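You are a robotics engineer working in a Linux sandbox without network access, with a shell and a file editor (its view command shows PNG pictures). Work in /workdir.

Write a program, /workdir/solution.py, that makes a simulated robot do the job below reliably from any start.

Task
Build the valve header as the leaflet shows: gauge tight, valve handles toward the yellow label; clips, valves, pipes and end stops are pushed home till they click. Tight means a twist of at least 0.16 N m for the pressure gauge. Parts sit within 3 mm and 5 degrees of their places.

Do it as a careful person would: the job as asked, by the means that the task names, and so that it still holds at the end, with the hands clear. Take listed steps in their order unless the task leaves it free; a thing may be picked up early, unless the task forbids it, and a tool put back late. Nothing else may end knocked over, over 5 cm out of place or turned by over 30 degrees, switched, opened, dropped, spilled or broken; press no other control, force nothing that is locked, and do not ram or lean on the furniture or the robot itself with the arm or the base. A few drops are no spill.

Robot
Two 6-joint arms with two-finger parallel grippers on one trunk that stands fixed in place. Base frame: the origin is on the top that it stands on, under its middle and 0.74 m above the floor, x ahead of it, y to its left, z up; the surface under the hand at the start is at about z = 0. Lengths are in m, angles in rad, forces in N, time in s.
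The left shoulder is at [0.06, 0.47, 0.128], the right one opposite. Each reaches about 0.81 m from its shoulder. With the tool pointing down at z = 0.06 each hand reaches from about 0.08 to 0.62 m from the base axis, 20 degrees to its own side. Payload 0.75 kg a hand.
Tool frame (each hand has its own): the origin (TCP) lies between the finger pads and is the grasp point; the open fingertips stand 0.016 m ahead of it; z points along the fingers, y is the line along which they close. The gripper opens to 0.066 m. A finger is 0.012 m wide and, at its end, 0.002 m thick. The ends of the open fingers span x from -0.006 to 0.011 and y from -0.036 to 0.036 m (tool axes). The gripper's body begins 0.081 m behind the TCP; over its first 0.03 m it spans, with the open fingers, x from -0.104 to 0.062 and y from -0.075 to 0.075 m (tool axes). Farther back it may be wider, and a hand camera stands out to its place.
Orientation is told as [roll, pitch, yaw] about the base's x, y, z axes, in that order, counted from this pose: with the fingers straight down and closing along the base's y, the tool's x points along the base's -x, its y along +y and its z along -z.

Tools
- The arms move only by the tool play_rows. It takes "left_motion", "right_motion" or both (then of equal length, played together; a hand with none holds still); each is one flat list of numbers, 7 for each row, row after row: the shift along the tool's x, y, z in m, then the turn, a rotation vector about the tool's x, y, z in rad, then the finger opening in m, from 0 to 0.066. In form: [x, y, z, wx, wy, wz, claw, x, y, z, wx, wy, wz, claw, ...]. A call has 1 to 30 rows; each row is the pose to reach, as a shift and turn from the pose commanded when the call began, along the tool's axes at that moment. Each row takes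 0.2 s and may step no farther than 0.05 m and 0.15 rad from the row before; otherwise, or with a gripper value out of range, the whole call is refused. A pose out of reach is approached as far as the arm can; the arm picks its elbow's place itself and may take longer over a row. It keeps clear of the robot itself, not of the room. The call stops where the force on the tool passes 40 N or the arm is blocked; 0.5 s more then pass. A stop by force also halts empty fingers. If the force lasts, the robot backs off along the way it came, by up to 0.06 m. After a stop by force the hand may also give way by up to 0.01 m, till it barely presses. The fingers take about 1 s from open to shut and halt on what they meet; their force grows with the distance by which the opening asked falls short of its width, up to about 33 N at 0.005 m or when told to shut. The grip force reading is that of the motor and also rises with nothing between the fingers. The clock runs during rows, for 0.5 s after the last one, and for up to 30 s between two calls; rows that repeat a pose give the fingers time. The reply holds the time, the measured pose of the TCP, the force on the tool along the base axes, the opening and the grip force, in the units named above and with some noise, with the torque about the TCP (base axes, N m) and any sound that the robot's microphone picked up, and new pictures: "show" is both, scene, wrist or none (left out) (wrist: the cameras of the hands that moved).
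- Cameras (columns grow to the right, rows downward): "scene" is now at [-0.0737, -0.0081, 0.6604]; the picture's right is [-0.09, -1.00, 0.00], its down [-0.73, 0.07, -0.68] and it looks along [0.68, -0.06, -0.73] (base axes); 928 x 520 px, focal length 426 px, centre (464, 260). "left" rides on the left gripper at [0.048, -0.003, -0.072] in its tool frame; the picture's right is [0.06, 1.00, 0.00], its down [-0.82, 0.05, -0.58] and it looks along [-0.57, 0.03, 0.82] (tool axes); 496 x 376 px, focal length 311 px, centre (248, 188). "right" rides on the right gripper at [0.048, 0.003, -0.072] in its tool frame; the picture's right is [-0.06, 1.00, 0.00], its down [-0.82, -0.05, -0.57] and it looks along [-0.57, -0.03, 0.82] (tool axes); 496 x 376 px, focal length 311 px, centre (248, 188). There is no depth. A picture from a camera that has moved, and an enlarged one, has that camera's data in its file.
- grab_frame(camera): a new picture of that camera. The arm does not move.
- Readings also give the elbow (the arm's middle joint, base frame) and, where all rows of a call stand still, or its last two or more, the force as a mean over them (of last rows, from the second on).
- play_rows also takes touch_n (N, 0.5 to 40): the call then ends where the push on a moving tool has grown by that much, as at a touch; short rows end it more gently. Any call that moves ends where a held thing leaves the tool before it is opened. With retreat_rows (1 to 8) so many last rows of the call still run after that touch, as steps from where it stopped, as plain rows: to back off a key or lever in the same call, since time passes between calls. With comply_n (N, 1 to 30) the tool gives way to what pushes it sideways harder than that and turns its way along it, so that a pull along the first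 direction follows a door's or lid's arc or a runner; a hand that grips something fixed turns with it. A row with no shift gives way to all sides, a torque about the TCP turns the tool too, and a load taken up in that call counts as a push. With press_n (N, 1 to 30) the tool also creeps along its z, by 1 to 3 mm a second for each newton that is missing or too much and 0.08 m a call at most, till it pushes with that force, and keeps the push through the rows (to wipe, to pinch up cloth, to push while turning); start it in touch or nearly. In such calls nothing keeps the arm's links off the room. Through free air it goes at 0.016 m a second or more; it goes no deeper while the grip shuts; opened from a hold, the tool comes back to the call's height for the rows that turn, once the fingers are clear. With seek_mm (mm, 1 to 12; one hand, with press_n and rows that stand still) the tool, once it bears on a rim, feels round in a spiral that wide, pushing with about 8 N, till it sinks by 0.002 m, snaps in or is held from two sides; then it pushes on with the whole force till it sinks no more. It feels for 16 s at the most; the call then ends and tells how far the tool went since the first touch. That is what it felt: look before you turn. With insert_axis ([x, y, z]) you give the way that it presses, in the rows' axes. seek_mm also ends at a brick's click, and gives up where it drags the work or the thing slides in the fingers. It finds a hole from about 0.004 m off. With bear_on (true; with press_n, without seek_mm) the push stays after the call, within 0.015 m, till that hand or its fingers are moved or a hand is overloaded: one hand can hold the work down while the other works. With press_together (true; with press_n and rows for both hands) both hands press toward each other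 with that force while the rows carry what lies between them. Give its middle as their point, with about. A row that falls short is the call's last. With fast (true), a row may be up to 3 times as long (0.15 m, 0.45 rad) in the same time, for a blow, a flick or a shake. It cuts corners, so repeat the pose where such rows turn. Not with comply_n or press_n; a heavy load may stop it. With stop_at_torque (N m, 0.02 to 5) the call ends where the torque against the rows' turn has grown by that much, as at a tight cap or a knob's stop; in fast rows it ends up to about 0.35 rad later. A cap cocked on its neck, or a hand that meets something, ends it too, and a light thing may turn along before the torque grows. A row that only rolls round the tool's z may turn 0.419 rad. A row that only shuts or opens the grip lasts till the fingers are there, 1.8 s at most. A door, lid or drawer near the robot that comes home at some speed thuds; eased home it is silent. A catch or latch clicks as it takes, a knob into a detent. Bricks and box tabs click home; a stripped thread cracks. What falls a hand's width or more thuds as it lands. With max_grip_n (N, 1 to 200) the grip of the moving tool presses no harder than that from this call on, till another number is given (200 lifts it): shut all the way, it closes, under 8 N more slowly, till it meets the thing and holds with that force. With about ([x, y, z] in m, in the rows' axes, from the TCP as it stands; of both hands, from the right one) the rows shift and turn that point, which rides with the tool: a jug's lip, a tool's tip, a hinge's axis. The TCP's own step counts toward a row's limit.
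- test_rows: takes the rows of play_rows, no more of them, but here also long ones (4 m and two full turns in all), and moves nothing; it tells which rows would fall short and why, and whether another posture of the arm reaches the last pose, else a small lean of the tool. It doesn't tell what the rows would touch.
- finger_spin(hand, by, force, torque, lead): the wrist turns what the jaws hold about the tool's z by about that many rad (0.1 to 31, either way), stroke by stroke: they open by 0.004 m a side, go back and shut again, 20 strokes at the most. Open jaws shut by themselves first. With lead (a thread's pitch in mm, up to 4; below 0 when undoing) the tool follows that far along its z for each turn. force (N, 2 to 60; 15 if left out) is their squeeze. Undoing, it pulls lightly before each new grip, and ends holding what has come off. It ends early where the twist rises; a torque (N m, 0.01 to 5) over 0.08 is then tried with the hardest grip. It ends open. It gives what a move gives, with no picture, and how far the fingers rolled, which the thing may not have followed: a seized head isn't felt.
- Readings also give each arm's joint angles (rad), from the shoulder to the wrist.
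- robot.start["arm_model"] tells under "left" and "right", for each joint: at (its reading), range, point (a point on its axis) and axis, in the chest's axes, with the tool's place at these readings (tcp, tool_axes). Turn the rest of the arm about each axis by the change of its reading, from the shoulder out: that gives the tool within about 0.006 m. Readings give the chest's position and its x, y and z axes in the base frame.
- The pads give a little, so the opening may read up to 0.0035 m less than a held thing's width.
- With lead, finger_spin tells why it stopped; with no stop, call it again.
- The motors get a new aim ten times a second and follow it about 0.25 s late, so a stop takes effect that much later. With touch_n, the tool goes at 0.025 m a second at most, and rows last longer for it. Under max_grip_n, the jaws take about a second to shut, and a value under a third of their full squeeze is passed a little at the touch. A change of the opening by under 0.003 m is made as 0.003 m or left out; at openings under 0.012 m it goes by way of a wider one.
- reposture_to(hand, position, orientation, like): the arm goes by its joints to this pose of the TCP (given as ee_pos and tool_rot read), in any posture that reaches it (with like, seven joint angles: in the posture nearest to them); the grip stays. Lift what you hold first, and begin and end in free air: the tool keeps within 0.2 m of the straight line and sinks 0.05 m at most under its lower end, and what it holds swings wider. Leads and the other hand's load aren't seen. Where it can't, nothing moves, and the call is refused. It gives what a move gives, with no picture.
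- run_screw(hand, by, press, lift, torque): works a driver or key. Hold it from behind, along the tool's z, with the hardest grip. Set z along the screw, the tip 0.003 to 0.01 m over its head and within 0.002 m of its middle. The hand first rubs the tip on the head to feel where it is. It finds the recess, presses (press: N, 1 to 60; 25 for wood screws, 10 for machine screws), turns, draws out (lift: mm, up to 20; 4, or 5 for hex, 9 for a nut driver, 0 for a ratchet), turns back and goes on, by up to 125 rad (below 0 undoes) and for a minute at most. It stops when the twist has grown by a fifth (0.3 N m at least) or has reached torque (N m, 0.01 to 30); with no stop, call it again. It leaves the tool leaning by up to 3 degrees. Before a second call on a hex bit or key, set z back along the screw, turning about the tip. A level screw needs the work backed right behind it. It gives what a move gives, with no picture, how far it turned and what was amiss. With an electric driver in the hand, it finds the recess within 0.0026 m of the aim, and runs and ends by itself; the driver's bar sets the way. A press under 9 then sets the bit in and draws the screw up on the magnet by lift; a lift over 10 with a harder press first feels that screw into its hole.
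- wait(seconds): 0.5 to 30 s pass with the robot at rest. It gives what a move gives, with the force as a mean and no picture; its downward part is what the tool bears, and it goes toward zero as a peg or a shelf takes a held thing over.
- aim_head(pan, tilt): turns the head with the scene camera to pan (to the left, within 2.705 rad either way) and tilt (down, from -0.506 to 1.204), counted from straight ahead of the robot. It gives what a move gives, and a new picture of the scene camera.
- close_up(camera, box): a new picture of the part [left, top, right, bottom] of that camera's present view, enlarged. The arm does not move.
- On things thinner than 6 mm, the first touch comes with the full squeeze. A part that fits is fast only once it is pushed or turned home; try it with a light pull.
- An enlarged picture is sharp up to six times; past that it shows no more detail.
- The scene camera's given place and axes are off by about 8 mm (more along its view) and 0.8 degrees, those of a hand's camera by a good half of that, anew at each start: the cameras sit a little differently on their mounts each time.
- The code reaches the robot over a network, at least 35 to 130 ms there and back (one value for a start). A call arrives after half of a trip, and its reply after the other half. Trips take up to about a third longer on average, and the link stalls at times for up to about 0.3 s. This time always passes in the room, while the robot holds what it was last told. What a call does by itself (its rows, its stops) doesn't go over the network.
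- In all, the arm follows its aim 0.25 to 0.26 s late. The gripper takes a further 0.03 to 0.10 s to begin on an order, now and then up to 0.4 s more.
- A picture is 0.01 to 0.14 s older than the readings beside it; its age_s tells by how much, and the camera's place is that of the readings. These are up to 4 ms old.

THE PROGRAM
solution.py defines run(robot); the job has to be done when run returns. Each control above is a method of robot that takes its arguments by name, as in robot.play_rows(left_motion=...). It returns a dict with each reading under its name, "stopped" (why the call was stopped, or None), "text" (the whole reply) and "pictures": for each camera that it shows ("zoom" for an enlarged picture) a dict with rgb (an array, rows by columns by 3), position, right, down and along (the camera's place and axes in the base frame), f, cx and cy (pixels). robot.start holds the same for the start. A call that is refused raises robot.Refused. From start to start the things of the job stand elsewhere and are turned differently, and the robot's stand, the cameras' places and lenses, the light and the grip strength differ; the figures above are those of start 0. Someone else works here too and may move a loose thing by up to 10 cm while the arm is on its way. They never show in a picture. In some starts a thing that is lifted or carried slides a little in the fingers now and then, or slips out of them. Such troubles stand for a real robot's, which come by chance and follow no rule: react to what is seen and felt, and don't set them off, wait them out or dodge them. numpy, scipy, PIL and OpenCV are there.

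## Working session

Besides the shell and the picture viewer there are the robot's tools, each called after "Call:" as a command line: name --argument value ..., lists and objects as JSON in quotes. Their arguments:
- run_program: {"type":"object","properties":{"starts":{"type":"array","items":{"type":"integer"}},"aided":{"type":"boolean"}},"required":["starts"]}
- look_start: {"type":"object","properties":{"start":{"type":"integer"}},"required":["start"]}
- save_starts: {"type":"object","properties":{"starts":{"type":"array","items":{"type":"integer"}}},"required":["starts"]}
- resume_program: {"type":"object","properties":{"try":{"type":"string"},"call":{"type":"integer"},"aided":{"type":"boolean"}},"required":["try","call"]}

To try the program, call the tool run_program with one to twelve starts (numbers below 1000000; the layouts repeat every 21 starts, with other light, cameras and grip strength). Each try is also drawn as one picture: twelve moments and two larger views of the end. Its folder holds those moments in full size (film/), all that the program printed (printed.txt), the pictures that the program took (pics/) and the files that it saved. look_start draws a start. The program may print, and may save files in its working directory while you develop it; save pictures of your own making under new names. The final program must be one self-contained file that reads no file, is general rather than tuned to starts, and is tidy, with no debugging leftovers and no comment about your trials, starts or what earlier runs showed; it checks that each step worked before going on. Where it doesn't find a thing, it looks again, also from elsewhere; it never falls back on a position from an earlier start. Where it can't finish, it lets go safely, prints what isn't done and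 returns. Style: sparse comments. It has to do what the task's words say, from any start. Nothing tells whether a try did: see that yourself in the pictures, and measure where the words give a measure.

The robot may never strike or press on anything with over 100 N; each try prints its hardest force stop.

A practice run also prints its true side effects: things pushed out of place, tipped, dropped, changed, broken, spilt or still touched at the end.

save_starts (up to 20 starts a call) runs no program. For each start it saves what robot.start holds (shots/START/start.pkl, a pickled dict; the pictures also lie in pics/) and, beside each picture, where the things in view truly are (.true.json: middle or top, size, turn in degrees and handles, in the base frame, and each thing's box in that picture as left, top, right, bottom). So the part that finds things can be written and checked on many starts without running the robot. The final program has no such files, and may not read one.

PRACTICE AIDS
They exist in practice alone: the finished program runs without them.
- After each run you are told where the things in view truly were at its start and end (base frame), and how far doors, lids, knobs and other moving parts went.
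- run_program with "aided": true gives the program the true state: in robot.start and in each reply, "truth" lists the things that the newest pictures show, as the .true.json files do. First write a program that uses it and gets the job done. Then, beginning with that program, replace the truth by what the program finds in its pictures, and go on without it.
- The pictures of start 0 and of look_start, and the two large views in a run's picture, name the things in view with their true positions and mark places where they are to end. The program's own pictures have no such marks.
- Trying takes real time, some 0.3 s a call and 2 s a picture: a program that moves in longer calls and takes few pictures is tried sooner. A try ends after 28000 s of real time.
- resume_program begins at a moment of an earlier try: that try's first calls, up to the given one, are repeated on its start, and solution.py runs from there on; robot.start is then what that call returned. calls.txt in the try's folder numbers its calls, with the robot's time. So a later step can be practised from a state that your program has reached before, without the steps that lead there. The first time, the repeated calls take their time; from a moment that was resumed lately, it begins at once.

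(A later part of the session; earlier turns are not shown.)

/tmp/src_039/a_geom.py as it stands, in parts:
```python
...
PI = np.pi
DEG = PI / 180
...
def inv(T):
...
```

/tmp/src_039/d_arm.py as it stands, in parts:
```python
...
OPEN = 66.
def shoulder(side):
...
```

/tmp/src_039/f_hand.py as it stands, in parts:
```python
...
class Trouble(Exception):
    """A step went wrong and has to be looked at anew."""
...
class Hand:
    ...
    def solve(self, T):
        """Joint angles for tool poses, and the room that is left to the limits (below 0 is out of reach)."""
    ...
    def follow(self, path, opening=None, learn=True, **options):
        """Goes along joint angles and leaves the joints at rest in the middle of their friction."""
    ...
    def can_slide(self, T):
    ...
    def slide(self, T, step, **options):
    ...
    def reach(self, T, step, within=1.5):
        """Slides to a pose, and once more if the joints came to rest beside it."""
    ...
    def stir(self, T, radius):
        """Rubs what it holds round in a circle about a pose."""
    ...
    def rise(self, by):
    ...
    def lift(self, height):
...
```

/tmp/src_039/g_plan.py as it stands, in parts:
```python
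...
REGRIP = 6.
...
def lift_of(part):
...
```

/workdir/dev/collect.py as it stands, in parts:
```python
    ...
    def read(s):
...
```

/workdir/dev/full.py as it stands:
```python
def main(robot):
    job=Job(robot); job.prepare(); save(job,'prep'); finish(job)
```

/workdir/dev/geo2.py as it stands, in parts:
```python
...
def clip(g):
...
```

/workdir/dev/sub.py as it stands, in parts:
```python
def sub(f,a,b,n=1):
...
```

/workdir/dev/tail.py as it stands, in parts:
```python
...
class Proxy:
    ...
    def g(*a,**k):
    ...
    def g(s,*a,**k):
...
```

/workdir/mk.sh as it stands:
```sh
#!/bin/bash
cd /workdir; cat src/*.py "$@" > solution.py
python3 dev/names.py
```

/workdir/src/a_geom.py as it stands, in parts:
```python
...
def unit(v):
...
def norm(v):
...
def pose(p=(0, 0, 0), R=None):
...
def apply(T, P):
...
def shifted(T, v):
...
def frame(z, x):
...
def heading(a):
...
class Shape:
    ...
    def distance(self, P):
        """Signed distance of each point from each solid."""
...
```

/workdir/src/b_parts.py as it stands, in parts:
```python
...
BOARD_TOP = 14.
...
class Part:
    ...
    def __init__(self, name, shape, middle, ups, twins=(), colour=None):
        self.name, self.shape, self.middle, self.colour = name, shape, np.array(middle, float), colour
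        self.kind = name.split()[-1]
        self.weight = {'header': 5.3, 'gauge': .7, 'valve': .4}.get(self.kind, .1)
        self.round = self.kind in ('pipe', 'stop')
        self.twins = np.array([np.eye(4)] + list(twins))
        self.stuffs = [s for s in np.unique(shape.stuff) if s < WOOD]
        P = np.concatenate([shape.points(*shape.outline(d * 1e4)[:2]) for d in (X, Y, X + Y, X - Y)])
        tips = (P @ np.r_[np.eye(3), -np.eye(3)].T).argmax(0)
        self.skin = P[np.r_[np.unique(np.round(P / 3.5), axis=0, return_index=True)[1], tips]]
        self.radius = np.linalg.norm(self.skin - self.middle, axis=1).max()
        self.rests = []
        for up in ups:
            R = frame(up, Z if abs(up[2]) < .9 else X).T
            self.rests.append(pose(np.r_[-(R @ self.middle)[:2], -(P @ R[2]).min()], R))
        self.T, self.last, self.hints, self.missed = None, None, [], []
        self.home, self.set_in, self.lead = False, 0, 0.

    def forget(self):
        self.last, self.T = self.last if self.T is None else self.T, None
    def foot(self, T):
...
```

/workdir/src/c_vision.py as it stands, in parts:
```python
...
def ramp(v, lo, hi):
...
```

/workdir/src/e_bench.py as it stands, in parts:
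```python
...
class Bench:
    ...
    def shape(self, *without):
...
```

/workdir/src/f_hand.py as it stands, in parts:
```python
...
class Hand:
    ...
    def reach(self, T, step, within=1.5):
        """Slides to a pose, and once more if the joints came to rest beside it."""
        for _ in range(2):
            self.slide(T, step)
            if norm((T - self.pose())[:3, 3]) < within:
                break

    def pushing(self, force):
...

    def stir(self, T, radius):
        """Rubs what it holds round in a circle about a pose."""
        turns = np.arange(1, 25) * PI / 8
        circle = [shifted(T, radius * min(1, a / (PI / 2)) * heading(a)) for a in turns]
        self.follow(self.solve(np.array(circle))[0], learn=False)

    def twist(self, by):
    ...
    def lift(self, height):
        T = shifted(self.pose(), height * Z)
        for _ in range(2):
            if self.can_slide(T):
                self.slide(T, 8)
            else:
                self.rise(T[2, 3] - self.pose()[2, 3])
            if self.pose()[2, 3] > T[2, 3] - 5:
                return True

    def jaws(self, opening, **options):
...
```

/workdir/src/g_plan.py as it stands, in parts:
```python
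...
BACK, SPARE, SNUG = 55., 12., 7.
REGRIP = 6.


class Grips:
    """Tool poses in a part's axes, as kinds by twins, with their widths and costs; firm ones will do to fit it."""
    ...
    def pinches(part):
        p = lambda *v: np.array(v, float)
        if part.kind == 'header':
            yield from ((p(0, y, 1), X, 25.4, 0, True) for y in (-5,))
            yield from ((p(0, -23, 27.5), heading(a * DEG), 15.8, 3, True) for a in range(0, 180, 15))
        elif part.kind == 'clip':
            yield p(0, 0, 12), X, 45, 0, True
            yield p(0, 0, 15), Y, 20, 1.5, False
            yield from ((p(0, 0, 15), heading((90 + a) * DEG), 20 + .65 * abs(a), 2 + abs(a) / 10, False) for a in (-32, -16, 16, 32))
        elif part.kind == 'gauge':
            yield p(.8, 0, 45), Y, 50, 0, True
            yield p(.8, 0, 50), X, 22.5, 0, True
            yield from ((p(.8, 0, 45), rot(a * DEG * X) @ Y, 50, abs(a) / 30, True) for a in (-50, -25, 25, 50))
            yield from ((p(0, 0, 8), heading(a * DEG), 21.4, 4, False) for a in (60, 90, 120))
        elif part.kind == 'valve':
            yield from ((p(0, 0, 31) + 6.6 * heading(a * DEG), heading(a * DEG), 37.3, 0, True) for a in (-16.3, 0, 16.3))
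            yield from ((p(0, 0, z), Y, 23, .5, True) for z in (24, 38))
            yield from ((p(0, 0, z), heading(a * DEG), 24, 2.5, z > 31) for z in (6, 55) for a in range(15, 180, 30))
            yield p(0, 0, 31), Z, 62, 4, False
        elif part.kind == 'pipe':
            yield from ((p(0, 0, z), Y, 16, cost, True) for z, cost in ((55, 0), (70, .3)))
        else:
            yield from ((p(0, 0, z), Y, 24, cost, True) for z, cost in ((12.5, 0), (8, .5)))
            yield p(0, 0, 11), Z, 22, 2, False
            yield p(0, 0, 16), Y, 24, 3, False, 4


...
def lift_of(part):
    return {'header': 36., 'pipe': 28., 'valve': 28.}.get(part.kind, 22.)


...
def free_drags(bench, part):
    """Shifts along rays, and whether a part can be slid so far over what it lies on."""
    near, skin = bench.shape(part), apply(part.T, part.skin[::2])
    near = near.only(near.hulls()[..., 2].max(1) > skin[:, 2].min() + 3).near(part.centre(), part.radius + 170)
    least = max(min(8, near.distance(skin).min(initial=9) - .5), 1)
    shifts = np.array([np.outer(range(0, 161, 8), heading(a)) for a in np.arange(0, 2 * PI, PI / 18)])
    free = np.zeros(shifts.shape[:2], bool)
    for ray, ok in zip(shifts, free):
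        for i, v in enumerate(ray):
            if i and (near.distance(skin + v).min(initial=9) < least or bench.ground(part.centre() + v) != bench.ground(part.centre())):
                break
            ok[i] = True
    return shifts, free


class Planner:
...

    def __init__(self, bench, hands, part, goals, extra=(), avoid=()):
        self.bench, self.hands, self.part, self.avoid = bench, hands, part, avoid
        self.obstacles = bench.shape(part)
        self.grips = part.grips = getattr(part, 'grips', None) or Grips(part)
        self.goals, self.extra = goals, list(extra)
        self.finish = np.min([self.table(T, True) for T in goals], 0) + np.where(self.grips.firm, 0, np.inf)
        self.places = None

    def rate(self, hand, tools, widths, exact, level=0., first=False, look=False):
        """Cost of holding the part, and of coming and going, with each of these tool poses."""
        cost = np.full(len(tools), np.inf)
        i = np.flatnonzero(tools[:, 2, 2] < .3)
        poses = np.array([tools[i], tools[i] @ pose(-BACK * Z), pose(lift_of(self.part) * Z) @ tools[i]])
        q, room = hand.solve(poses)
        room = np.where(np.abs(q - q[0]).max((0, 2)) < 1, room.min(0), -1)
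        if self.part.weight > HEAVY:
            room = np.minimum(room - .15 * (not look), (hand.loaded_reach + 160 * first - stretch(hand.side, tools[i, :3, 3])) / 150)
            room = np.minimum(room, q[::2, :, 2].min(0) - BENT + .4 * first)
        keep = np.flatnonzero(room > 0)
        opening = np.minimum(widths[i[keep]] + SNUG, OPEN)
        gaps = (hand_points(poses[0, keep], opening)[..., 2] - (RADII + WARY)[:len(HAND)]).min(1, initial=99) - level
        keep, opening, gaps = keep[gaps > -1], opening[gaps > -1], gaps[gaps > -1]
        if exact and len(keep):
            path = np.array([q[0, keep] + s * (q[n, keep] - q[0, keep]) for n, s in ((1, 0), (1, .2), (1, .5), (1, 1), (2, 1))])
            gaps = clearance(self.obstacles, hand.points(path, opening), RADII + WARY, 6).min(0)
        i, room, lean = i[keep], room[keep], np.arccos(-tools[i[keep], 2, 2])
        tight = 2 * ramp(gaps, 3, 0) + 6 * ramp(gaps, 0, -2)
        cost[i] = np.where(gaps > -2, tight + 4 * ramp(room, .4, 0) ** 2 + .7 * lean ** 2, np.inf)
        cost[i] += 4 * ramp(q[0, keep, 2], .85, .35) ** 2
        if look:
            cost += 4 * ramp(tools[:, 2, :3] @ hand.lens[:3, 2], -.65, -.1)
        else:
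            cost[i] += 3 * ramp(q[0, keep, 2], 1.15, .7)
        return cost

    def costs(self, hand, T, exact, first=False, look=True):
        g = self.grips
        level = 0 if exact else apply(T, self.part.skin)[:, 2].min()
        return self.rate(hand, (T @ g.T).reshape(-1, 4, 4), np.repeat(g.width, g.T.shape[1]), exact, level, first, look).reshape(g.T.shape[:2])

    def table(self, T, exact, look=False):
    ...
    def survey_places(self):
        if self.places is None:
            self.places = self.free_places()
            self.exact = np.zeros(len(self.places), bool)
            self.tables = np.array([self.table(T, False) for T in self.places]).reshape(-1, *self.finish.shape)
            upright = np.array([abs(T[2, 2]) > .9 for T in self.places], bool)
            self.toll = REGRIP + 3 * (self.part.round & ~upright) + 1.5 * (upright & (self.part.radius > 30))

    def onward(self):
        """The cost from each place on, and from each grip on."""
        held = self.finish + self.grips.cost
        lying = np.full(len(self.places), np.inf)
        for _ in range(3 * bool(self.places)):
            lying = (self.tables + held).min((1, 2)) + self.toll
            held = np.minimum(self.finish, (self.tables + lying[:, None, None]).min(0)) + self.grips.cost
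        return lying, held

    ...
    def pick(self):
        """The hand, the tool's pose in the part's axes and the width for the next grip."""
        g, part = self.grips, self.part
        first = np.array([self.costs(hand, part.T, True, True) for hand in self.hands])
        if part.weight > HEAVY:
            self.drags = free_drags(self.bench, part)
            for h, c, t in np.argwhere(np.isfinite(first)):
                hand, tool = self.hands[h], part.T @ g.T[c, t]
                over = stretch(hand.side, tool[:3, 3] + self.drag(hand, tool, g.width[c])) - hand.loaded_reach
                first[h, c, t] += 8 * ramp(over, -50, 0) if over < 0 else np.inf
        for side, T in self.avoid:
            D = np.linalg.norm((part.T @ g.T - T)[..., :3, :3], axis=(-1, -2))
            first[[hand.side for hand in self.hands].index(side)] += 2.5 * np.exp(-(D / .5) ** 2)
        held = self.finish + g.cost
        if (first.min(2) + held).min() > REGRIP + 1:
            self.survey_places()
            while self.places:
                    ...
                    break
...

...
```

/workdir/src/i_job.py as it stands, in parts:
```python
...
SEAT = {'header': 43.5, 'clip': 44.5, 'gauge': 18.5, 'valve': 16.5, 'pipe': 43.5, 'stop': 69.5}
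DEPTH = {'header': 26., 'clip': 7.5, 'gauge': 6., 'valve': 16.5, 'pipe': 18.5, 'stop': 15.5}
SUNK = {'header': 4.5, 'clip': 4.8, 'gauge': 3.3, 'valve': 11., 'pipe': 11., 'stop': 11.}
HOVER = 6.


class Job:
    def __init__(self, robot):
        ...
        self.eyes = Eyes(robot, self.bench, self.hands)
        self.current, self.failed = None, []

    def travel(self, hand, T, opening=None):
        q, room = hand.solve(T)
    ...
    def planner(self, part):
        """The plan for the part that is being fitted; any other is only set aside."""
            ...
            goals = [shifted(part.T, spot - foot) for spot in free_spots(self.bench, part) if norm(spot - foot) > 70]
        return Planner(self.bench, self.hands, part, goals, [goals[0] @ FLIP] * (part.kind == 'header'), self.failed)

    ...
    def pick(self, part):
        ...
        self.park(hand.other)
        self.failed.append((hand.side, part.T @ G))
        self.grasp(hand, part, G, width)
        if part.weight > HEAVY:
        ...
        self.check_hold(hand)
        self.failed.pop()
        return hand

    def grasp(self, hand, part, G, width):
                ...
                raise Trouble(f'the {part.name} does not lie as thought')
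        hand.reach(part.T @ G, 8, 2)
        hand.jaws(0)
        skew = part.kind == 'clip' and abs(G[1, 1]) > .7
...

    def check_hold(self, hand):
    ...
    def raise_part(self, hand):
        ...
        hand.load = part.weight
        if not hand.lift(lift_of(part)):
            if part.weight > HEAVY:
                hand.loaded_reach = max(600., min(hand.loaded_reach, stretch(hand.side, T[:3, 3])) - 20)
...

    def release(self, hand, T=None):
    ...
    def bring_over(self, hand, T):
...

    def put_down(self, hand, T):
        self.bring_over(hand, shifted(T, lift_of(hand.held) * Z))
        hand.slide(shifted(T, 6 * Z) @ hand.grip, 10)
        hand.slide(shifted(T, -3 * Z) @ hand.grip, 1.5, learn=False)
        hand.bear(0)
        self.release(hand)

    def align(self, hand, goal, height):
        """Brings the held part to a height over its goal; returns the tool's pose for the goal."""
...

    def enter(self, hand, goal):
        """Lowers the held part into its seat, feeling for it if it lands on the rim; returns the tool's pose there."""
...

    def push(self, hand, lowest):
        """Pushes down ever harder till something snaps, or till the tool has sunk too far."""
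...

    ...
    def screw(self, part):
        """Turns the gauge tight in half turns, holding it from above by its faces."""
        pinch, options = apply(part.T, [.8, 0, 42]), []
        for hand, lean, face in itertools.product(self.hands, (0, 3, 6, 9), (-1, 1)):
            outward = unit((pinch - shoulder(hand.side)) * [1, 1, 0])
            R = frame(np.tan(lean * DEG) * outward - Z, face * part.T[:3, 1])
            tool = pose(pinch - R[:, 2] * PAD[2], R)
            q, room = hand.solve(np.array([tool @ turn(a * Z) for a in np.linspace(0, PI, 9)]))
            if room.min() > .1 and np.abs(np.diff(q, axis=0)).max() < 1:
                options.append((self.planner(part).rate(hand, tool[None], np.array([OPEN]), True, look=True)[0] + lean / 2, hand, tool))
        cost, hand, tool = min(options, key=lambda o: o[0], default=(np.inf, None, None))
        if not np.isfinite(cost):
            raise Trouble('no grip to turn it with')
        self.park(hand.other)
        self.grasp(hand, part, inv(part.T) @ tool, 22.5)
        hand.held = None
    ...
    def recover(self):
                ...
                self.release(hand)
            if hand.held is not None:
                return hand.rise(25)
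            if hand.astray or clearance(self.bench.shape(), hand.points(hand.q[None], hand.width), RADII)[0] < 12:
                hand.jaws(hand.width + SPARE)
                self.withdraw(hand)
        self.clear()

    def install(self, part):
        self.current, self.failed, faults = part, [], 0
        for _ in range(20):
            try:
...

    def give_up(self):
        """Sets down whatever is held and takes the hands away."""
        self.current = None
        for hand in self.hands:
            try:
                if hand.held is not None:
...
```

```bash
cd /workdir; grep -v "fits" runs/039_start44/log.txt | sed -n '/SAVED second clip/,$p' | cut -c1-170 | grep -v "locate" | head -70; echo; grep -v "fits" runs/039_start51/log.txt | sed -n '/SAVED header/,$p' | cut -c1-170 | grep -v "locate" | head -30
```

```text
[160] SAVED second clip 160 t=279 real=458 robot=383
[160] plan gauge left w 50.0 firm True cost 2.3 z [-2.9 -4.9 -8.3] at [361.7 374.9  26.3] 0s
[163]   spot gauge 0.53 [ 7.8 12.3  6.9][-134.4   84.4  -35.3]
[163] PRINT gauge: the gauge does not lie as thought
[167]   inspect gauge 2 None (array([361.5, 374.8,  26.4]), array([ 5.1,  8.6, -0.1]))
[167] plan gauge left w 50.0 firm True cost 4.3 z [-0.6 -5.6 -8.3] at [361.5 374.8  26.4] 0s
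[170]   spot gauge 0.55 [ 7.3 12.1 -3.1][152.2 -94.5  -0.2]
[170] PRINT gauge: the gauge does not lie as thought
[174]   inspect gauge 2 None (array([361.6, 374.8,  26.3]), array([ 5.1,  8.6, -0.1]))
[174] plan gauge left w 50.0 firm True cost 4.7 z [-3.6 -6.2 -7. ] at [361.6 374.8  26.3] 0s
[177]   spot gauge 0.57 [0.4 0.8 0. ][-0.5  0.4 -0.5]
[178]     slide [-0.7 -0.3 -0.6][-0.3 -0.  -0.1] F [-2.2  0.4 -1.6] load 0.0
[180]   spot gauge 0.62 [-0.2  0.1 -0.4][ 0.1 -0.2 -0.9]
[181]     slide [ 0.1 -0.9 -0.9][-0.1  0.1  0. ] F [-2.5 -0.6 -0.6] load 0.0
[182]     jaws 0 -> 48.8 32.5
[183]     slide [ 1.5  0.6 -1.4][ 0.2 -0.1  0.2] F [ 2.2  0.5 -1.7] load 0.7
[184]   grip 0.22 w48.8 [0. 0. 0.][-0. -0.  0.] true[355. 360.  46.] 148.0 90
[184]  put True [434.2 149.7  76. ] z [ 7.1  0.1 -7.1] 0s
[186]   grip 0.31 w48.8 [-1.9  0.1  1.8][ 0.2 -0.7 -0.3] true[425. 137. 135.] 90.0 0
[188]     slide [0.1 1.4 0.1][ 0.  -0.1  0.1] F [ 0.2 -0.1 -1.6] load 0.7
[190]   held 0.30 off [-0.   3.2  1.3] tilt [-0.2 -2.2] yaw 0.4 dgrip [ 1.3 -1.5 -1.8][1.4 0.3 1.6] true[426. 137. 127.] 90.0 1
[191]     slide [-1.4 -0.1  0.4][-0.  0.  0.] F [-2.8  4.4 -3.5] load 0.7
[193]   held 0.27 off [-1.1 -1.5 -2.9] tilt [0.3 1.8] yaw 0.7 dgrip [-1.4  1.2  1.7][-1.  -0.3 -1.4] true[424. 135. 125.] 90.0 2
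[194]     slide [1.1 0.6 0.3][ 0.3 -0.1 -0.2] F [-0.5  1.3 -2.2] load 0.7
[196]   held 0.27 off [1.  0.3 0.2] tilt [-0.4 -0.4] yaw 0.0 dgrip [ 0.7 -0.1 -0.7][-0.   0.2  0.1] true[426. 135. 127.] 89.0 1
[197]     slide [-0.1 -0.5 -1.4][-0.   0.2 -0.1] F [-0.3  1.4 -3.7] load 0.7
[198]     slide [ 1.3 -0.5  4.9][-0.5 -0.5 -0.1] F [-1.1  1.7 -0.1] load 0.7
[199]     slide [0.4 0.1 2.5][-0.2 -0.1  0.3] F [-1.2  1.4 -1. ] load 0.7
[200]     jaws 62.300000000000004 -> 61.8 0.1
[201]     slide [ 0.  -3.1  1.4][-0.3 -0.3 -0.3] F [ 1.6 -4.8 -0.1] load 0.0
[201] PRINT gauge: no grip to turn it with
[205] PRINT gauge: no grip to turn it with
[207] PRINT gauge: no grip to turn it with
[209] PRINT gauge: no grip to turn it with
[211] plan gauge left w 50.0 firm True cost 0.5 z [ 5.6  0.1 -8.3] at [434.2 149.7 114. ] 0s
[215]   spot gauge 0.50 [-0.1 -0.9 -0. ][ 0.1 -1.7  3. ]
[216]     slide [0.3 0.6 0.6][-0.1 -0.   0.3] F [ 0.6  1.2 -0.7] load 0.0
[218]   spot gauge 0.47 [ 1.  -0.5 -0. ][ 0.1 -1.4 -2.5]
[219]     slide [0.5 0.9 0.8][-0.   0.   0.1] F [ 2.8 -2.7  1. ] load 0.0
[220]     jaws 0 -> 49.0 33.1
[221]     slide [-0.4 -0.4  0.9][-0.4 -0.2 -0.2] F [ 3.  -4.7  1.4] load 0.7
[222]   grip 0.30 w49.0 [-0.6  0.4  3.7][-0.5 -0.8  0.6] true[426. 134. 134.] 90.0 1
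[222]  put True [434.2 149.7  76. ] z [ 5.6  0.2 -8.3] 0s
[224]   grip 0.32 w49.0 [-1.1 -0.  -0.9][-0.1 -1.2  0. ] true[424. 135. 135.] 90.0 1
[226]     slide [ 0.9 -0.  -0.4][0.  0.1 0.1] F [ 4.7 -5.1 -0.5] load 0.7
[228]   held 0.31 off [ 2.5 -1.4 -1. ] tilt [0.3 0.2] yaw -0.1 dgrip [-0.   0.1 -0.2][-0.2 -0.1  0.1] true[426. 135. 126.] 90.0 0
[229]     slide [ 0.1  1.  -0.8][0.3 0.3 0.1] F [ 1.5 -2.6 -1.3] load 0.7
[231]   held 0.31 off [-0.5  0.6 -2.3] tilt [ 0.2 -1. ] yaw 0.4 dgrip [ 0.  -0.   0.1][ 0.   0.1 -0. ] true[423. 137. 125.] 91.0 0
[232]     slide [0.5 0.5 0.4][ 0.1 -0.1  0.2] F [ 0.8 -1.1 -0.6] load 0.7
[233]     slide [-0.2 -0.1 -0.6][ 0.2  0.  -0.1] F [-0.9  2.6 -3. ] load 0.7
[234]     slide [ 0.5 -0.4 -0.2][-0.   0.4 -0.1] F [ 1.2 -0.8 -0.7] load 0.7
[235]     jaws 62.5 -> 62.9 0.1
[236]     slide [-0.9 -1.1  1.6][-0.3 -0.2 -0.3] F [ 2.6 -5.5  1.2] load 0.0
[236] PRINT gauge: no grip to turn it with
[240] PRINT gauge: no grip to turn it with
[242] PRINT gauge: no grip to turn it with
[242] DONE
[242] END t=398 real=599 robot=503

[83] SAVED header 83 t=142 real=218 robot=153
[83] plan first clip right w 40.8 firm False cost 18.5 z [ 7.1  2.7 -6.5] at [638.4 -26.1  23.3] 1s
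[86]   spot first clip 0.65 [-5.3  0.3  2.4][-1.3 -7.3 -1.9]
[87]     slide [-0.3 -1.   0.5][-0.1  0.1  0. ] F [-5.9 -7.3 -0.4] load 0.0
[89]   spot first clip 0.63 [ 0.6  0.4 -0.2][ 1.2 -0.7 -0.1]
[90]     slide [ 0.3 -0.5  0.4][-0.2  0.   0.2] F [-1.2 -1.4  0.7] load 0.0
[91]     jaws 0 -> 19.0 32.0
[92]     slide [-0.1 -0.9 -3.1][-0.2  0.2 -0.3] F [-2.8 -3.  -2.1] load 0.1
[93]   grip 0.43 w19.0 [-1.7  0.2  4.7][0.8 4.2 0.7] true[638. -24.  36.] 107.0 18
[93]  put False [ 540.  -228.    36.5] z [ 0.1  4.9 -8.7] 3s
[96]   grip 0.40 w19.0 [-0.   0.1  0.5][ 0.2  0.5 -0.5] true[ 538. -230.   55.] 1.0 105
[98]     slide [-0.7  0.3  0.1][-0.1  0.1  0. ] F [-0.3  0.5 -2. ] load 0.1
[99]     slide [0.5 0.3 8.2][ 0.5 -0.2 -0.2] F [ 0.4 -1.3  5.4] load 0.1
[100]     bear 0 [-0.   0.   0.1][-0.1 -0.   0.1] F [ 0.4  0.5 -1.6] 
[101]     jaws 32.2 -> 32.0 0.0
[102]     slide [-1.4 -0.6 -0.6][-0.2  0.3 -0.1] F [-5.  -1.6 -2.1] load 0.0
[102] plan first clip right w 20.0 firm False cost 8.7 z [ 0.   7.1 -7. ] at [ 540.5 -239.7   41.9] 2s
[105]   spot first clip 0.96 [  0.9 -32.1  -9.1][  1.9 126.3 127.3]
[105] PRINT first clip: the first clip does not lie as thought
[109]   inspect red pipe 1 None False
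[111]   inspect red pipe 0 None False
[111] PRINT first clip: the first clip cannot be taken as it lies
[114]   inspect red pipe 1 None False
[116]   inspect red pipe 0 None False
[116] PRINT first clip: the first clip cannot be taken as it lies
[119]   inspect red pipe 1 None False
[121]   inspect red pipe 0 None False
[121] PRINT first clip: the first clip cannot be taken as it lies
[124]   inspect red pipe 1 None False
[126]   inspect red pipe 0 None False
```

```bash
cd /workdir; ./mk.sh dev/tail.py dev/full.py; cat dev/util.py dev/rep.py; diff <(sed -n '/def screw/,/def fit_part/p' /tmp/src_039/i_job.py) <(sed -n '/def screw/,/def fit_part/p' src/i_job.py)
```

```text
import sys,glob,json,pickle,time
sys.path.insert(0,'/workdir/dev')
for f in sorted(glob.glob('/workdir/src/*.py')): exec(compile(open(f).read(),f,'exec'))
from mont import mont
np.set_printoptions(precision=2,suppress=True,linewidth=170)
def loadpic(f):
    d=json.load(open(f[:-4]+'.json')); d['rgb']=cv2.imread(f)[...,::-1].copy(); return d
def draw(view,items,others=None,k=1,gamma=1):
    im=cv2.resize(np.ascontiguousarray((255*(view.raw[...,::-1]/255.)**gamma).astype(np.uint8)),None,fx=k,fy=k,interpolation=cv2.INTER_CUBIC)
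    for i,sh in enumerate(items):
        e=Edges(view,sh,others,2000)
        for u,b in zip(e.uv,e.border): cv2.circle(im,tuple(((u+.5)*k*8-4).astype(int)),7,[(0,255,0),(255,0,255),(255,255,0)][i%3] if b else (0,160,255),-1,cv2.LINE_AA,3)
    return im
NAME={-1:'left',1:'right'}
def readT(r,s): return pose(np.array(r[NAME[s]+'_ee_pos'])*1e3,Rotation.from_euler('xyz',r[NAME[s]+'_tool_rot']).as_matrix()@DOWN)
def readq(r,s): return np.delete(np.array(r[NAME[s]+'_joint angles']),2)
def truth(s): return {(t['name'],i):t for i,t in enumerate(json.load(open(f'/workdir/shots/{s}/pics/000_scene.true.json'))['things'])}
exec(open('/workdir/dev/util.py').read())
import types, os
def episodes(run):
    out=[]; F=open(f'/workdir/runs/{run}/episodes.pkl','rb')
    while True:
        try: e=pickle.load(F); e['run']=run; out.append(e)
        except Exception: return out
def pic(run,d): return dict(d,rgb=cv2.imread(f'/workdir/runs/{run}/'+d['file'])[...,::-1].copy())
class Out(Exception): pass
class Player:
    Refused=KeyError
    def __init__(s,e): s.e=e; s.i=0; s.start=pickle.load(open('/workdir/shots/0/start.pkl','rb'))
    def nxt(s,key):
        if s.i>=len(s.e['pics']): raise Out
        s.i+=1; return {'pictures':{key:pic(s.e['run'],s.e['pics'][s.i-1])}}
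    def grab_frame(s,camera): return s.nxt(camera)
    def close_up(s,**k): return s.nxt('zoom')
    def aim_head(s,**k): return s.nxt('scene')
def cam(d):
    if d is None: return None
    v=object.__new__(View); vars(v).update(d); return v
def restore(e):
    L,a,k=pickle.loads(e['head']); job=Job(Player(e)); b=job.bench
    b.board,b.mount=L['board'],L['mount']; b.clutter=[Shape(arrays=c) for c in L['clutter']]
    for p,d in zip(b.parts,L['parts']): vars(p).update(d)
    for h,d in zip(job.hands,L['hands']): vars(h).update(d); h.held=h.held and b[h.held]; h.wide=cam(h.wide)
    vars(job.eyes).update(L['eyes']); job.eyes.wide=cam(job.eyes.wide)
    def dec(x):
        if x[0]=='View': v=View(pic(e['run'],x[1][0]),x[1][1]); v.T=x[2]; return v
        if x[0]=='Part': return b[x[1]]
        if x[0]=='Hand': return job.hands[x[1]=='right']
        if x[0]=='Shape': return Shape(arrays=x[1])
        if x[0]=='Pic': return pic(e['run'],x[1])
        if x[0]=='List': return [dec(y) for y in x[1]]
        return x[1]
    return job,[dec(x) for x in a],{n:dec(x) for n,x in k.items()}
def replay(e):
    job,a,k=restore(e); return job,a,getattr(job.eyes,e['name'])(*a,**k)
def ep(run,n,name=None): return [e for e in episodes(run) if e['n']==n and name in (None,e['name'])][0]
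def things(e):
    t=e['truth'] or []; return t['things'] if isinstance(t,dict) else t
def D(A,B): v,w=gap(A,B); return f'{v.round(1)}{(w/DEG).round(1)}'
class Mosaic(Player):
    """serves scene close-ups from all the scene pictures of an episode"""
    def __init__(s,e,wide=None):
        Player.__init__(s,e); s.P=sorted((pic(e['run'],d) for d in e['pics']),key=lambda p:p['f']); s.w=wide or dict(f=s.P[0]['f'],centre=np.array([s.P[0]['cx'],s.P[0]['cy']])-.5)
    def aim_head(s,**k): return {'pictures':{'scene':s.P[0]}}
    def close_up(s,camera,box):
        k=928/(box[2]-box[0]); f=s.w['f']*k; c=(s.w['centre']+.5-box[:2])*k; out=np.zeros((520,928,3),np.uint8)
        for p in s.P:
            a=f/p['f']
            if a<.7: continue
            M=np.c_[np.eye(2)*a,c-.5-a*(np.array([p['cx'],p['cy']])-.5)]
            cv2.warpAffine(p['rgb'],M,(928,520),out,cv2.INTER_CUBIC,cv2.BORDER_TRANSPARENT)
        return {'pictures':{'zoom':dict(s.P[0],rgb=out,f=f,cx=c[0],cy=c[1])}}
def tr_of(th,part,T=None):
    c=[t for t in th if part.kind in t['name'] and (part.colour or '') in t['name'] and 'mount' not in t['name'] and 'board' not in t['name']]
    T=part.T if T is None else T
    return min(c,key=lambda t:norm(np.array(t['centre'])*1e3-part.centre(T))) if c and T is not None else None
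def alltruth(st):
    out={}
    for k in (st%21,st%21+21):
        if k<40:
            for c in ('scene','left','right'):
                for t in json.load(open(f'/workdir/shots/{k}/pics/000_{c}.true.json'))['things']:
                    out[t['name'],round(t['centre'][0],2) if 'clip' in t['name'] else 0,round(t['centre'][1],1) if 'clip' in t['name'] else 0]=t
    return list(out.values())
```

```bash
cd /workdir; cat > /tmp/e1.py <<'E'
exec(open('dev/sub.py').read())
# ---- hand
sub('f','''    def stir(self, T, radius):
        """Rubs what it holds round in a circle about a pose."""
        turns = np.arange(1, 25) * PI / 8
        circle = [shifted(T, radius * min(1, a / (PI / 2)) * heading(a)) for a in turns]
        self.follow(self.solve(np.array(circle))[0], learn=False)
''','''    def tap(self, T, top):
        """Goes up to a height, over a pose and slowly down to it."""
        here = self.pose()
        up = [shifted(here, (top - here[2, 3]) * s * Z) for s in (.5, 1)]
        down = [shifted(T, z * Z) for z in np.linspace(top - T[2, 3], 0, int((top - T[2, 3]) / 1.5) + 2)]
        self.follow(self.solve(np.array(up + down[:1] + down))[0], learn=False)
''')
sub('f','''        T = shifted(self.pose(), height * Z)
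        for _ in range(2):
            if self.can_slide(T):
                self.slide(T, 8)
            else:
                self.rise(T[2, 3] - self.pose()[2, 3])
            if self.pose()[2, 3] > T[2, 3] - 5:
                return True
''','''        """Goes up by so much; tells whether it got there."""
        T = shifted(self.pose(), height * Z)
        for _ in range(2):
            try:
                self.slide(T, 8) if self.can_slide(T) else self.rise(T[2, 3] - self.pose()[2, 3])
            except Trouble:
                return False
            if self.pose()[2, 3] > T[2, 3] - 5:
                return True
''')
# ---- plan
sub('g','''    return {'header': 36., 'pipe': 28., 'valve': 28.}.get(part.kind, 22.)
''','''    return max(DEPTH[part.kind] + 12, 22)
''')
sub('g','''REGRIP = 6.
''','''REGRIP = 6.
# how far over its seat a part meets the rim
DEPTH = {'header': 26., 'clip': 7.5, 'gauge': 6., 'valve': 16.5, 'pipe': 18.5, 'stop': 15.5}
''')
sub('g','''    least = max(min(8, near.distance(skin).min(initial=9) - .5), 1)
''','''    least = max(min(8, near.distance(skin).min(initial=9) - .5), 1) if skin[:, 2].min() < BOARD_TOP + 10 else np.inf
''')
sub('g','''    def __init__(self, bench, hands, part, goals, extra=(), avoid=()):
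        self.bench, self.hands, self.part, self.avoid = bench, hands, part, avoid
''','''    def __init__(self, bench, hands, part, goals, extra=()):
        self.bench, self.hands, self.part = bench, hands, part
''')
sub('g','''        self.places = None

    def rate(self, hand, tools, widths, exact, level=0., first=False, look=False):''','''        self.places = None
        self.own = np.array([self.grips.cost + 2 * self.alike(hand, self.grips.T, part.used).max(1) for hand in hands])

    @staticmethod
    def alike(hand, tools, earlier):
        """How often the hand has been at about each of these poses before."""
        near = lambda T: np.linalg.norm((tools - T)[..., :3, :] / [1, 1, 1, 40], axis=(-1, -2))
        return sum((np.exp(-(near(T) / .5) ** 2) for side, T in earlier if side == hand.side), np.zeros(tools.shape[:-2]))

    def rate(self, hand, tools, widths, exact, level=0., first=False, look=False, margin=0.):''')
sub('g','''tight + 4 * ramp(room, .4, 0) ** 2 + .7 * lean ** 2, np.inf)''','''tight + 4 * ramp(room, .4, 0) ** 2 + margin * ramp(room, .14, .04) + .7 * lean ** 2, np.inf)''')
sub('g','''        return self.rate(hand, (T @ g.T).reshape(-1, 4, 4), np.repeat(g.width, g.T.shape[1]), exact, level, first, look).reshape(g.T.shape[:2])
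''','''        tools, widths = (T @ g.T).reshape(-1, 4, 4), np.repeat(g.width, g.T.shape[1])
        return self.rate(hand, tools, widths, exact, level, first, look, 4 if look else 8).reshape(g.T.shape[:2])
''')
sub('g','''            upright = np.array([abs(T[2, 2]) > .9 for T in self.places], bool)
            self.toll = REGRIP + 3 * (self.part.round & ~upright) + 1.5 * (upright & (self.part.radius > 30))
''','''            self.toll = REGRIP + np.array([self.risk(T) for T in self.places])

    def risk(self, T):
        """What speaks against leaving the part like this: it may roll, topple or catch."""
        part, upright = self.part, abs(T[2, 2]) > .9
        if part.kind == 'clip':
            return 12 if abs(T[2, 0]) > .9 else 0 if upright else 2
        return 3 * (part.round and not upright) + 1.5 * (upright and part.radius > 30) + 6 * (part.foot(T) > 36)
''')
sub('g','''        held = self.finish + self.grips.cost
        lying''','''        held = self.finish + self.own
        lying''')
sub('g','''.min(0)) + self.grips.cost''','''.min(0)) + self.own''')
sub('g','''        for side, T in self.avoid:
            D = np.linalg.norm((part.T @ g.T - T)[..., :3, :3], axis=(-1, -2))
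            first[[hand.side for hand in self.hands].index(side)] += 2.5 * np.exp(-(D / .5) ** 2)
        held = self.finish + g.cost
''','''        first += [2.5 * self.alike(hand, part.T @ g.T, part.failed) for hand in self.hands]
        held = self.finish + self.own
''')
sub('g','''            yield p(0, 0, 15), Y, 20, 1.5, False
''','''            yield p(0, 0, 15), Y, 20, 1.5, False
            yield from ((p(0, 0, z), X, 45, 2, False, 4) for z in (5, 9))
''')
sub('b','''        self.home, self.set_in, self.lead = False, 0, 0.
''','''        self.home, self.set_in, self.lead = False, 0, 0.
        self.used, self.failed = [], []
''')
# ---- job
sub('i','''DEPTH = {'header': 26., 'clip': 7.5, 'gauge': 6., 'valve': 16.5, 'pipe': 18.5, 'stop': 15.5}
''','')
sub('i','''        self.current, self.failed = None, []

''','''        self.current = None

''')
sub('i','''(part.kind == 'header'), self.failed)''','''(part.kind == 'header'))''')
sub('i','''        self.failed.append((hand.side, part.T @ G))
''','''        part.failed.append((hand.side, part.T @ G))
''')
sub('i','''        self.failed.pop()
''','''        part.failed, part.used = [], part.used + [(hand.side, G)]
''')
sub('i','''        self.current, self.failed, faults = part, [], 0
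''','''        self.current, faults = part, 0
''')
sub('i','''        hand.reach(part.T @ G, 8, 2)
''','''        if hand.reach(part.T @ G, 8, 2) > 5:
            raise Trouble(f'the fingers do not get round the {part.name}')
''')
sub('f','''        """Slides to a pose, and once more if the joints came to rest beside it."""
        for _ in range(2):
            self.slide(T, step)
            if norm((T - self.pose())[:3, 3]) < within:
                break
''','''        """Slides to a pose, and once more if the joints came to rest beside it; tells how far off they are."""
        for _ in range(2):
            self.slide(T, step)
            off = norm((T - self.pose())[:3, 3])
            if off < within:
                break
        return off
''')
sub('i','''        if not hand.lift(lift_of(part)):
            if part.weight''','''        if not hand.lift(lift_of(part)) and hand.held is not None:
            if part.weight''')
sub('i','''    def put_down(self, hand, T):
        self.bring_over(hand, shifted(T, lift_of(hand.held) * Z))
''','''    def put_down(self, hand, T):
        if hand.held.foot(T) > 36:
            self.enter(hand, T)
            return self.release(hand, T)
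        self.bring_over(hand, shifted(T, lift_of(hand.held) * Z))
''')
a=open('src/i_job.py').read(); i=a.index('    def enter(self'); j=a.index('    def push(self')
a=a[:i]+'''    def feel(self, hand, tool):
        """Taps the held part on the rim of its seat, each time where the seat most likely is, till it sinks in."""
        kind = hand.held.kind
        depth, slack = DEPTH[kind], {'header': (1.2, 9, 1), 'clip': (1.4, .7, 1)}.get(kind, (1, 1, 1))
        spots = np.mgrid[-4:4.1:.4, -4:4.1:.4, :1].reshape(3, -1).T
        fits = lambda at, within: np.exp(-np.sum(((spots - at[..., None, :] * [1, 1, 0]) / within) ** 2, -1))
        odds, drift, top = fits(np.zeros(3), 2.2), np.zeros(3), depth + 4
        for _ in range(TAPS):
            aim = spots[(fits(spots, slack) @ odds).argmax()]
            hand.tap(shifted(tool, aim - drift + (depth - 7) * Z), tool[2, 3] + top)
            at = ((hand.pose() - tool) @ inv(hand.grip))[:3, 3]
            if at[2] < depth - 3:
                return True
            odds *= 1 - .9 * fits(at, slack)
            if kind == 'clip':
                between_ribs = fits(at, (1.6, 99, 1))
                odds *= .2 + (between_ribs if at[2] < depth + 1.5 else 1 - between_ribs)
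            drift += np.clip((at - aim) * [.4, .4, 0], -.5, .5)
            top = (hand.pose() - tool)[2, 3] + 3.5

    def enter(self, hand, goal):
        """Lowers the held part into its seat; returns the tool's pose there."""
        part = hand.held
        self.bring_over(hand, shifted(goal, lift_of(part) * Z))
        for _ in range(3):
            tool = self.align(hand, goal, DEPTH[part.kind] + HOVER)
            height = lambda: (hand.pose() - tool)[2, 3]
            if self.feel(hand, tool):
                hand.slide(shifted(hand.pose(), -(height() + 1) * Z), 2.5, learn=False)
                if height() < SUNK[part.kind]:
                    return tool
            hand.slide(shifted(hand.pose(), (lift_of(part) - height()) * Z), 4)
            self.check_hold(hand)
        raise Trouble('it does not go in')

'''+a[j:]
a=a.replace('HOVER = 6.\n','HOVER, TAPS = 6., 9\n')
open('src/i_job.py','w').write(a)
sub('i','''        """Turns the gauge tight in half turns, holding it from above by its faces."""
        pinch, options = apply(part.T, [.8, 0, 42]), []
        for hand, lean, face in itertools.product(self.hands, (0, 3, 6, 9), (-1, 1)):
            outward = unit((pinch - shoulder(hand.side)) * [1, 1, 0])
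            R = frame(np.tan(lean * DEG) * outward - Z, face * part.T[:3, 1])
''','''        """Turns the gauge tight in half turns, holding it from above by its faces or by its rim."""
        pinches, options = ((22.5, 42, 1), (50, 45, 0)), []
        for hand, lean, side, (width, z, along) in itertools.product(self.hands, (0, 3, 6, 9), (-1, 1), pinches):
            pinch = apply(part.T, [.8, 0, z])
            outward = unit((pinch - shoulder(hand.side)) * [1, 1, 0])
            R = frame(np.tan(lean * DEG) * outward - Z, side * part.T[:3, along])
''')
sub('i','''                options.append((self.planner(part).rate(hand, tool[None], np.array([OPEN]), True, look=True)[0] + lean / 2, hand, tool))
        cost, hand, tool = min(options, key=lambda o: o[0], default=(np.inf, None, None))
''','''                cost = planner.rate(hand, tool[None], np.array([OPEN]), True, look=True)[0]
                options.append((cost + lean / 2 + width / 10, hand, tool, width))
        cost, hand, tool, width = min(options, key=lambda o: o[0], default=(np.inf,) * 4)
''')
sub('i','''pinches, options = ((22.5, 42, 1), (50, 45, 0)), []''','''planner, pinches, options = self.planner(part), ((22.5, 42, 1), (50, 45, 0)), []''')
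sub('i','''inv(part.T) @ tool, 22.5)''','''inv(part.T) @ tool, width)''')
sub('i','''            if hand.held is not None:
                return hand.rise(25)
            if hand.astray''','''            if hand.held is not None:
                if hand.lift(20) or not hand.astray:
                    return
                if hand.held is not None:
                    self.release(hand)
            if hand.astray''')
E
cat dev/sub.py; python3 /tmp/e1.py && grep -n "astray" src/*.py
```

```text
def sub(f,a,b,n=1):
    f=f if '/' in f else __import__('glob').glob('/workdir/src/'+f+'_*.py')[0]
    s=open(f).read(); assert a in s,(f,a); open(f,'w').write(s.replace(a,b) if n==0 else s.replace(a,b,n))
src/f_hand.py:37:        self.heard, self.astray, self.loaded_reach = '', False, 655.
src/f_hand.py:128:                self.aim, self.astray = self.pushing(0), True
src/f_hand.py:245:        self.aim, self.astray = forward(self.side, q), False
src/i_job.py:165:        if hand.astray:
src/i_job.py:371:                if hand.lift(20) or not hand.astray:
src/i_job.py:375:            if hand.astray or clearance(self.bench.shape(), hand.points(hand.q[None], hand.width), RADII)[0] < 12:
```

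```bash
cd /workdir; python3 - <<'E'
exec(open('dev/sub.py').read())
sub('i','''                if hand.lift(20) or not hand.astray:
                    return
                if hand.held is not None:
                    self.release(hand)
''','''                try:
                    return hand.rise(25 if hand.pose()[2, 3] < 250 else 2)
                except Trouble:
                    hand.held and self.release(hand)
''')
E
grep -v "fits" runs/039_start47/log.txt | sed -n '/^\[155\]/,$p' | cut -c1-170 | grep -v "locate\|  slide" | head -70
```

```text
[155]   held 0.36 off [-0.4 -0.7 -1.6] tilt [ 0.  -0.1] yaw -1.4 dgrip [ 0. -0. -0.][ 0.1 -0.   0.1] true[427. -74.  83.] 90.0 10
[158]     seek 1.3 [0.1 0.1 4.7][ 0.5 -0.4  0. ] F [6.5 4.5 4.9]
[160]     bear 7.0 [-0.1 -0.3  0. ][ 0.1  0.  -0.2] F [ 6.5  4.  13.4] 
[161]     bear 13.620689655172413 [-0.2 -0.4 -0.1][ 0.2  0.4 -0.5] F [ 3.8  2.4 19. ] 
[162]     bear 21.206896551724135 [-0.1 -1.3 -3.2][-0.2  0.2 -0.2] F [ 3.1  2.  27.7] 
[163]     bear 25.551724137931032 [ 0.  -0.6 -1.2][-0.1  0.1 -0. ] F [ 1.7  0.9 36.8] 
[164]    ! play_rows stopped in row 2 (right hand): the force on the tool passed its limit at 40 N (the readings are from after the []
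[164]     bear 27.051724137931032 [-0.1  0.9 -0.5][0.  0.1 0. ] F [-1.9 -1.6 -1.5] 
[165]     bear 0 [-0.2 -0.2  0.1][0.  0.1 0. ] F [-0.1  0.4  0.4] 
[166]     jaws 57.9 -> 57.3 0.0
[175]     bear 7.0 [-0.  -0.1  0.1][-0.  -0.1 -0. ] F [-2.7 -3.3 10.1] 
[176]     bear 15.896551724137932 [-0.1 -0.4  0.1][ 0.1 -0.  -0. ] F [ 5.1  5.4 26.8] 
[177]     bear 18.10344827586207 [-0.1 -0.3 -0.1][-0.  -0.1 -0.1] F [ 6.6  7.5 31.7] 
[178]     bear 19.689655172413797 [ 0.  -0.   0.1][ 0.1 -0.  -0. ] F [ 0.1 -0.7 29.3] 
[179]    ! play_rows stopped in row 2 (right hand): the force on the tool passed its limit at 40 N (the readings are from after the []
[179]     bear 25.000000000000004 [ 0.1  0.4 -0.3][-0.  -0.   0.1] F [-2.  -1.7  0.9] 
[180]     bear 0 [ 0.1 -0.9  0.2][-0.3  0.   0. ] F [-1.7 -1.2 -0.2] 
[182] PRINT first clip: it is not fast
[190]   inspect second clip 4 None (array([601.6, 298.6,  26.1]), array([ 0.,  0., 10.]))
[196]     bear 7.0 [-0.1  0.2 -0.2][ 0.1 -0.1 -0. ] F [ 3.4  4.3 14.9] 
[197]     bear 12.586206896551724 [ 0.  -0.1  0.1][ 0.1 -0.1  0.1] F [-3.9 -5.1 18.2] 
[198]     bear 20.724137931034484 [-0.  -0.3  0.2][ 0.   0.  -0.1] F [-5.3 -7.2 27.1] 
[199]     bear 25.482758620689655 [ 0.  -0.4  0.3][ 0.   0.1 -0. ] F [-7.5 -8.9 36.9] 
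[200]    ! play_rows stopped in row 2 (right hand): the force on the tool passed its limit at 42 N (the readings are from after the []
[200]     bear 26.982758620689655 [-0.1  0.3 -0.4][ 0.   0.1 -0. ] F [-1.8 -2.  -1.4] 
[201]     bear 0 [-0.  -0.   0.1][ 0. -0.  0.] F [-2.3 -1.8 -1.2] 
[203] PRINT first clip: it is not fast
[210]   inspect first clip 4 None (array([601.5, 298.6,  26.1]), array([ 0.1, -0. , 10. ]))
[214]   inspect second clip 4 None False
[219]   inspect second clip 3 None False
[219] plan first clip left w 45.0 firm True cost 0.0 z [ -0.1   0.  -10. ] at [601.5 298.6  26.1] 0s
[222]   spot first clip 0.47 [ 1.1  0.3 -0.2][-0.   0.   0.4]
[225]   spot first clip 0.43 [-0.1 -0.5 -0. ][-0.1  0.2 -0.4]
[227]     jaws 0 -> 44.8 31.8
[229]   grip 0.25 w44.8 [-0.4 -0.1  2.3][ 0.1  3.9 -0.6] true[427. -76.  71.] 90.0 22
[229]  put True [430.9 160.7  58.5] z [  0.    0.7 -10. ] 0s
[231]   grip 0.32 w44.8 [-0.9 -0.3  0.7][-0.6 -2.2 -0.3] true[428. 174.  92.] 90.0 4
[235]   held 0.35 off [-0.4 -3.3  0.4] tilt [0.3 1.1] yaw -1.2 dgrip [ 0.8  0.3 -0.8][-0.2  1.  -0.1] true[425. 173.  82.] 89.0 2
[238]   held 0.33 off [-0.7  1.2 -1.4] tilt [-0.1  0.3] yaw -0.6 dgrip [ 0.1  0.  -0.2][ 0.1  0.4 -0.2] true[425. 178.  80.] 90.0 3
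[241]   held 0.37 off [1.7 0.7 0.2] tilt [-0.4 -0.4] yaw -1.4 dgrip [-0.2 -0.1  0.2][ 0.3 -0.5  0.2] true[427. 177.  82.] 89.0 3
[244]     seek 1.3 [-0.4 -1.7  8.5][-0.6 -0.6 -0.1] F [ 0.6 -2.4  6.4]
[245]     seek 2.4 [-0.6 -1.5  8.4][-0.8 -0.7 -0.1] F [ 3.9 -3.1  6.7]
[246]     seek 3.5 [-0.6 -1.1  2.4][-0.6 -0.6  0.2] F [ 0.   1.4 -3.5]
[248]     bear 7.0 [-0.3  0.2 -0.4][0.  0.1 0. ] F [ 2.8 -2.3 10.9] 
[249]    ! play_rows  ['heard: snap']
[249]     bear 15.344827586206897 [ 0.1 -0.2 -1.5][-0.  0. -0.] F [ 6.5 -5.6 22.6] snap
[250]     bear 0 [0.1 0.2 0.3][0.  0.1 0.1] F [-1.6  1.5 -2.8] snap
[251]     jaws 58.3 -> 58.8 0.2
[259]   inspect second clip 4 None False
[264]   inspect second clip 3 None False
[265] NOTE seated first clip 0.40 0.45 [-0.1 -0.2 -1.2][-0.1  0.2 -0.4] true[426. 176.  68.] 90.0 0
[265] SAVED first clip 265 t=448 real=753 robot=649
[268]   inspect second clip 2 left (array([629.2,  82.7,  25.3]), array([-9.1,  3.1, -2.6]))
[268] PRINT second clip: the second clip cannot be taken as it lies
[275]   inspect second clip 4 None False
[280]   inspect second clip 3 None False
[283]   inspect second clip 2 left (array([461.6, 181.8,  39. ]), array([-1.8, -0.8, -9.8]))
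[283] PRINT second clip: the second clip cannot be taken as it lies
[286] PRINT second clip: the second clip cannot be taken as it lies
[288] PRINT second clip: the second clip cannot be taken as it lies
[290] PRINT second clip: the second clip cannot be taken as it lies
[292] PRINT second clip: the second clip cannot be taken as it lies
[292] DONE
[292] END t=504 real=847 robot=694
```

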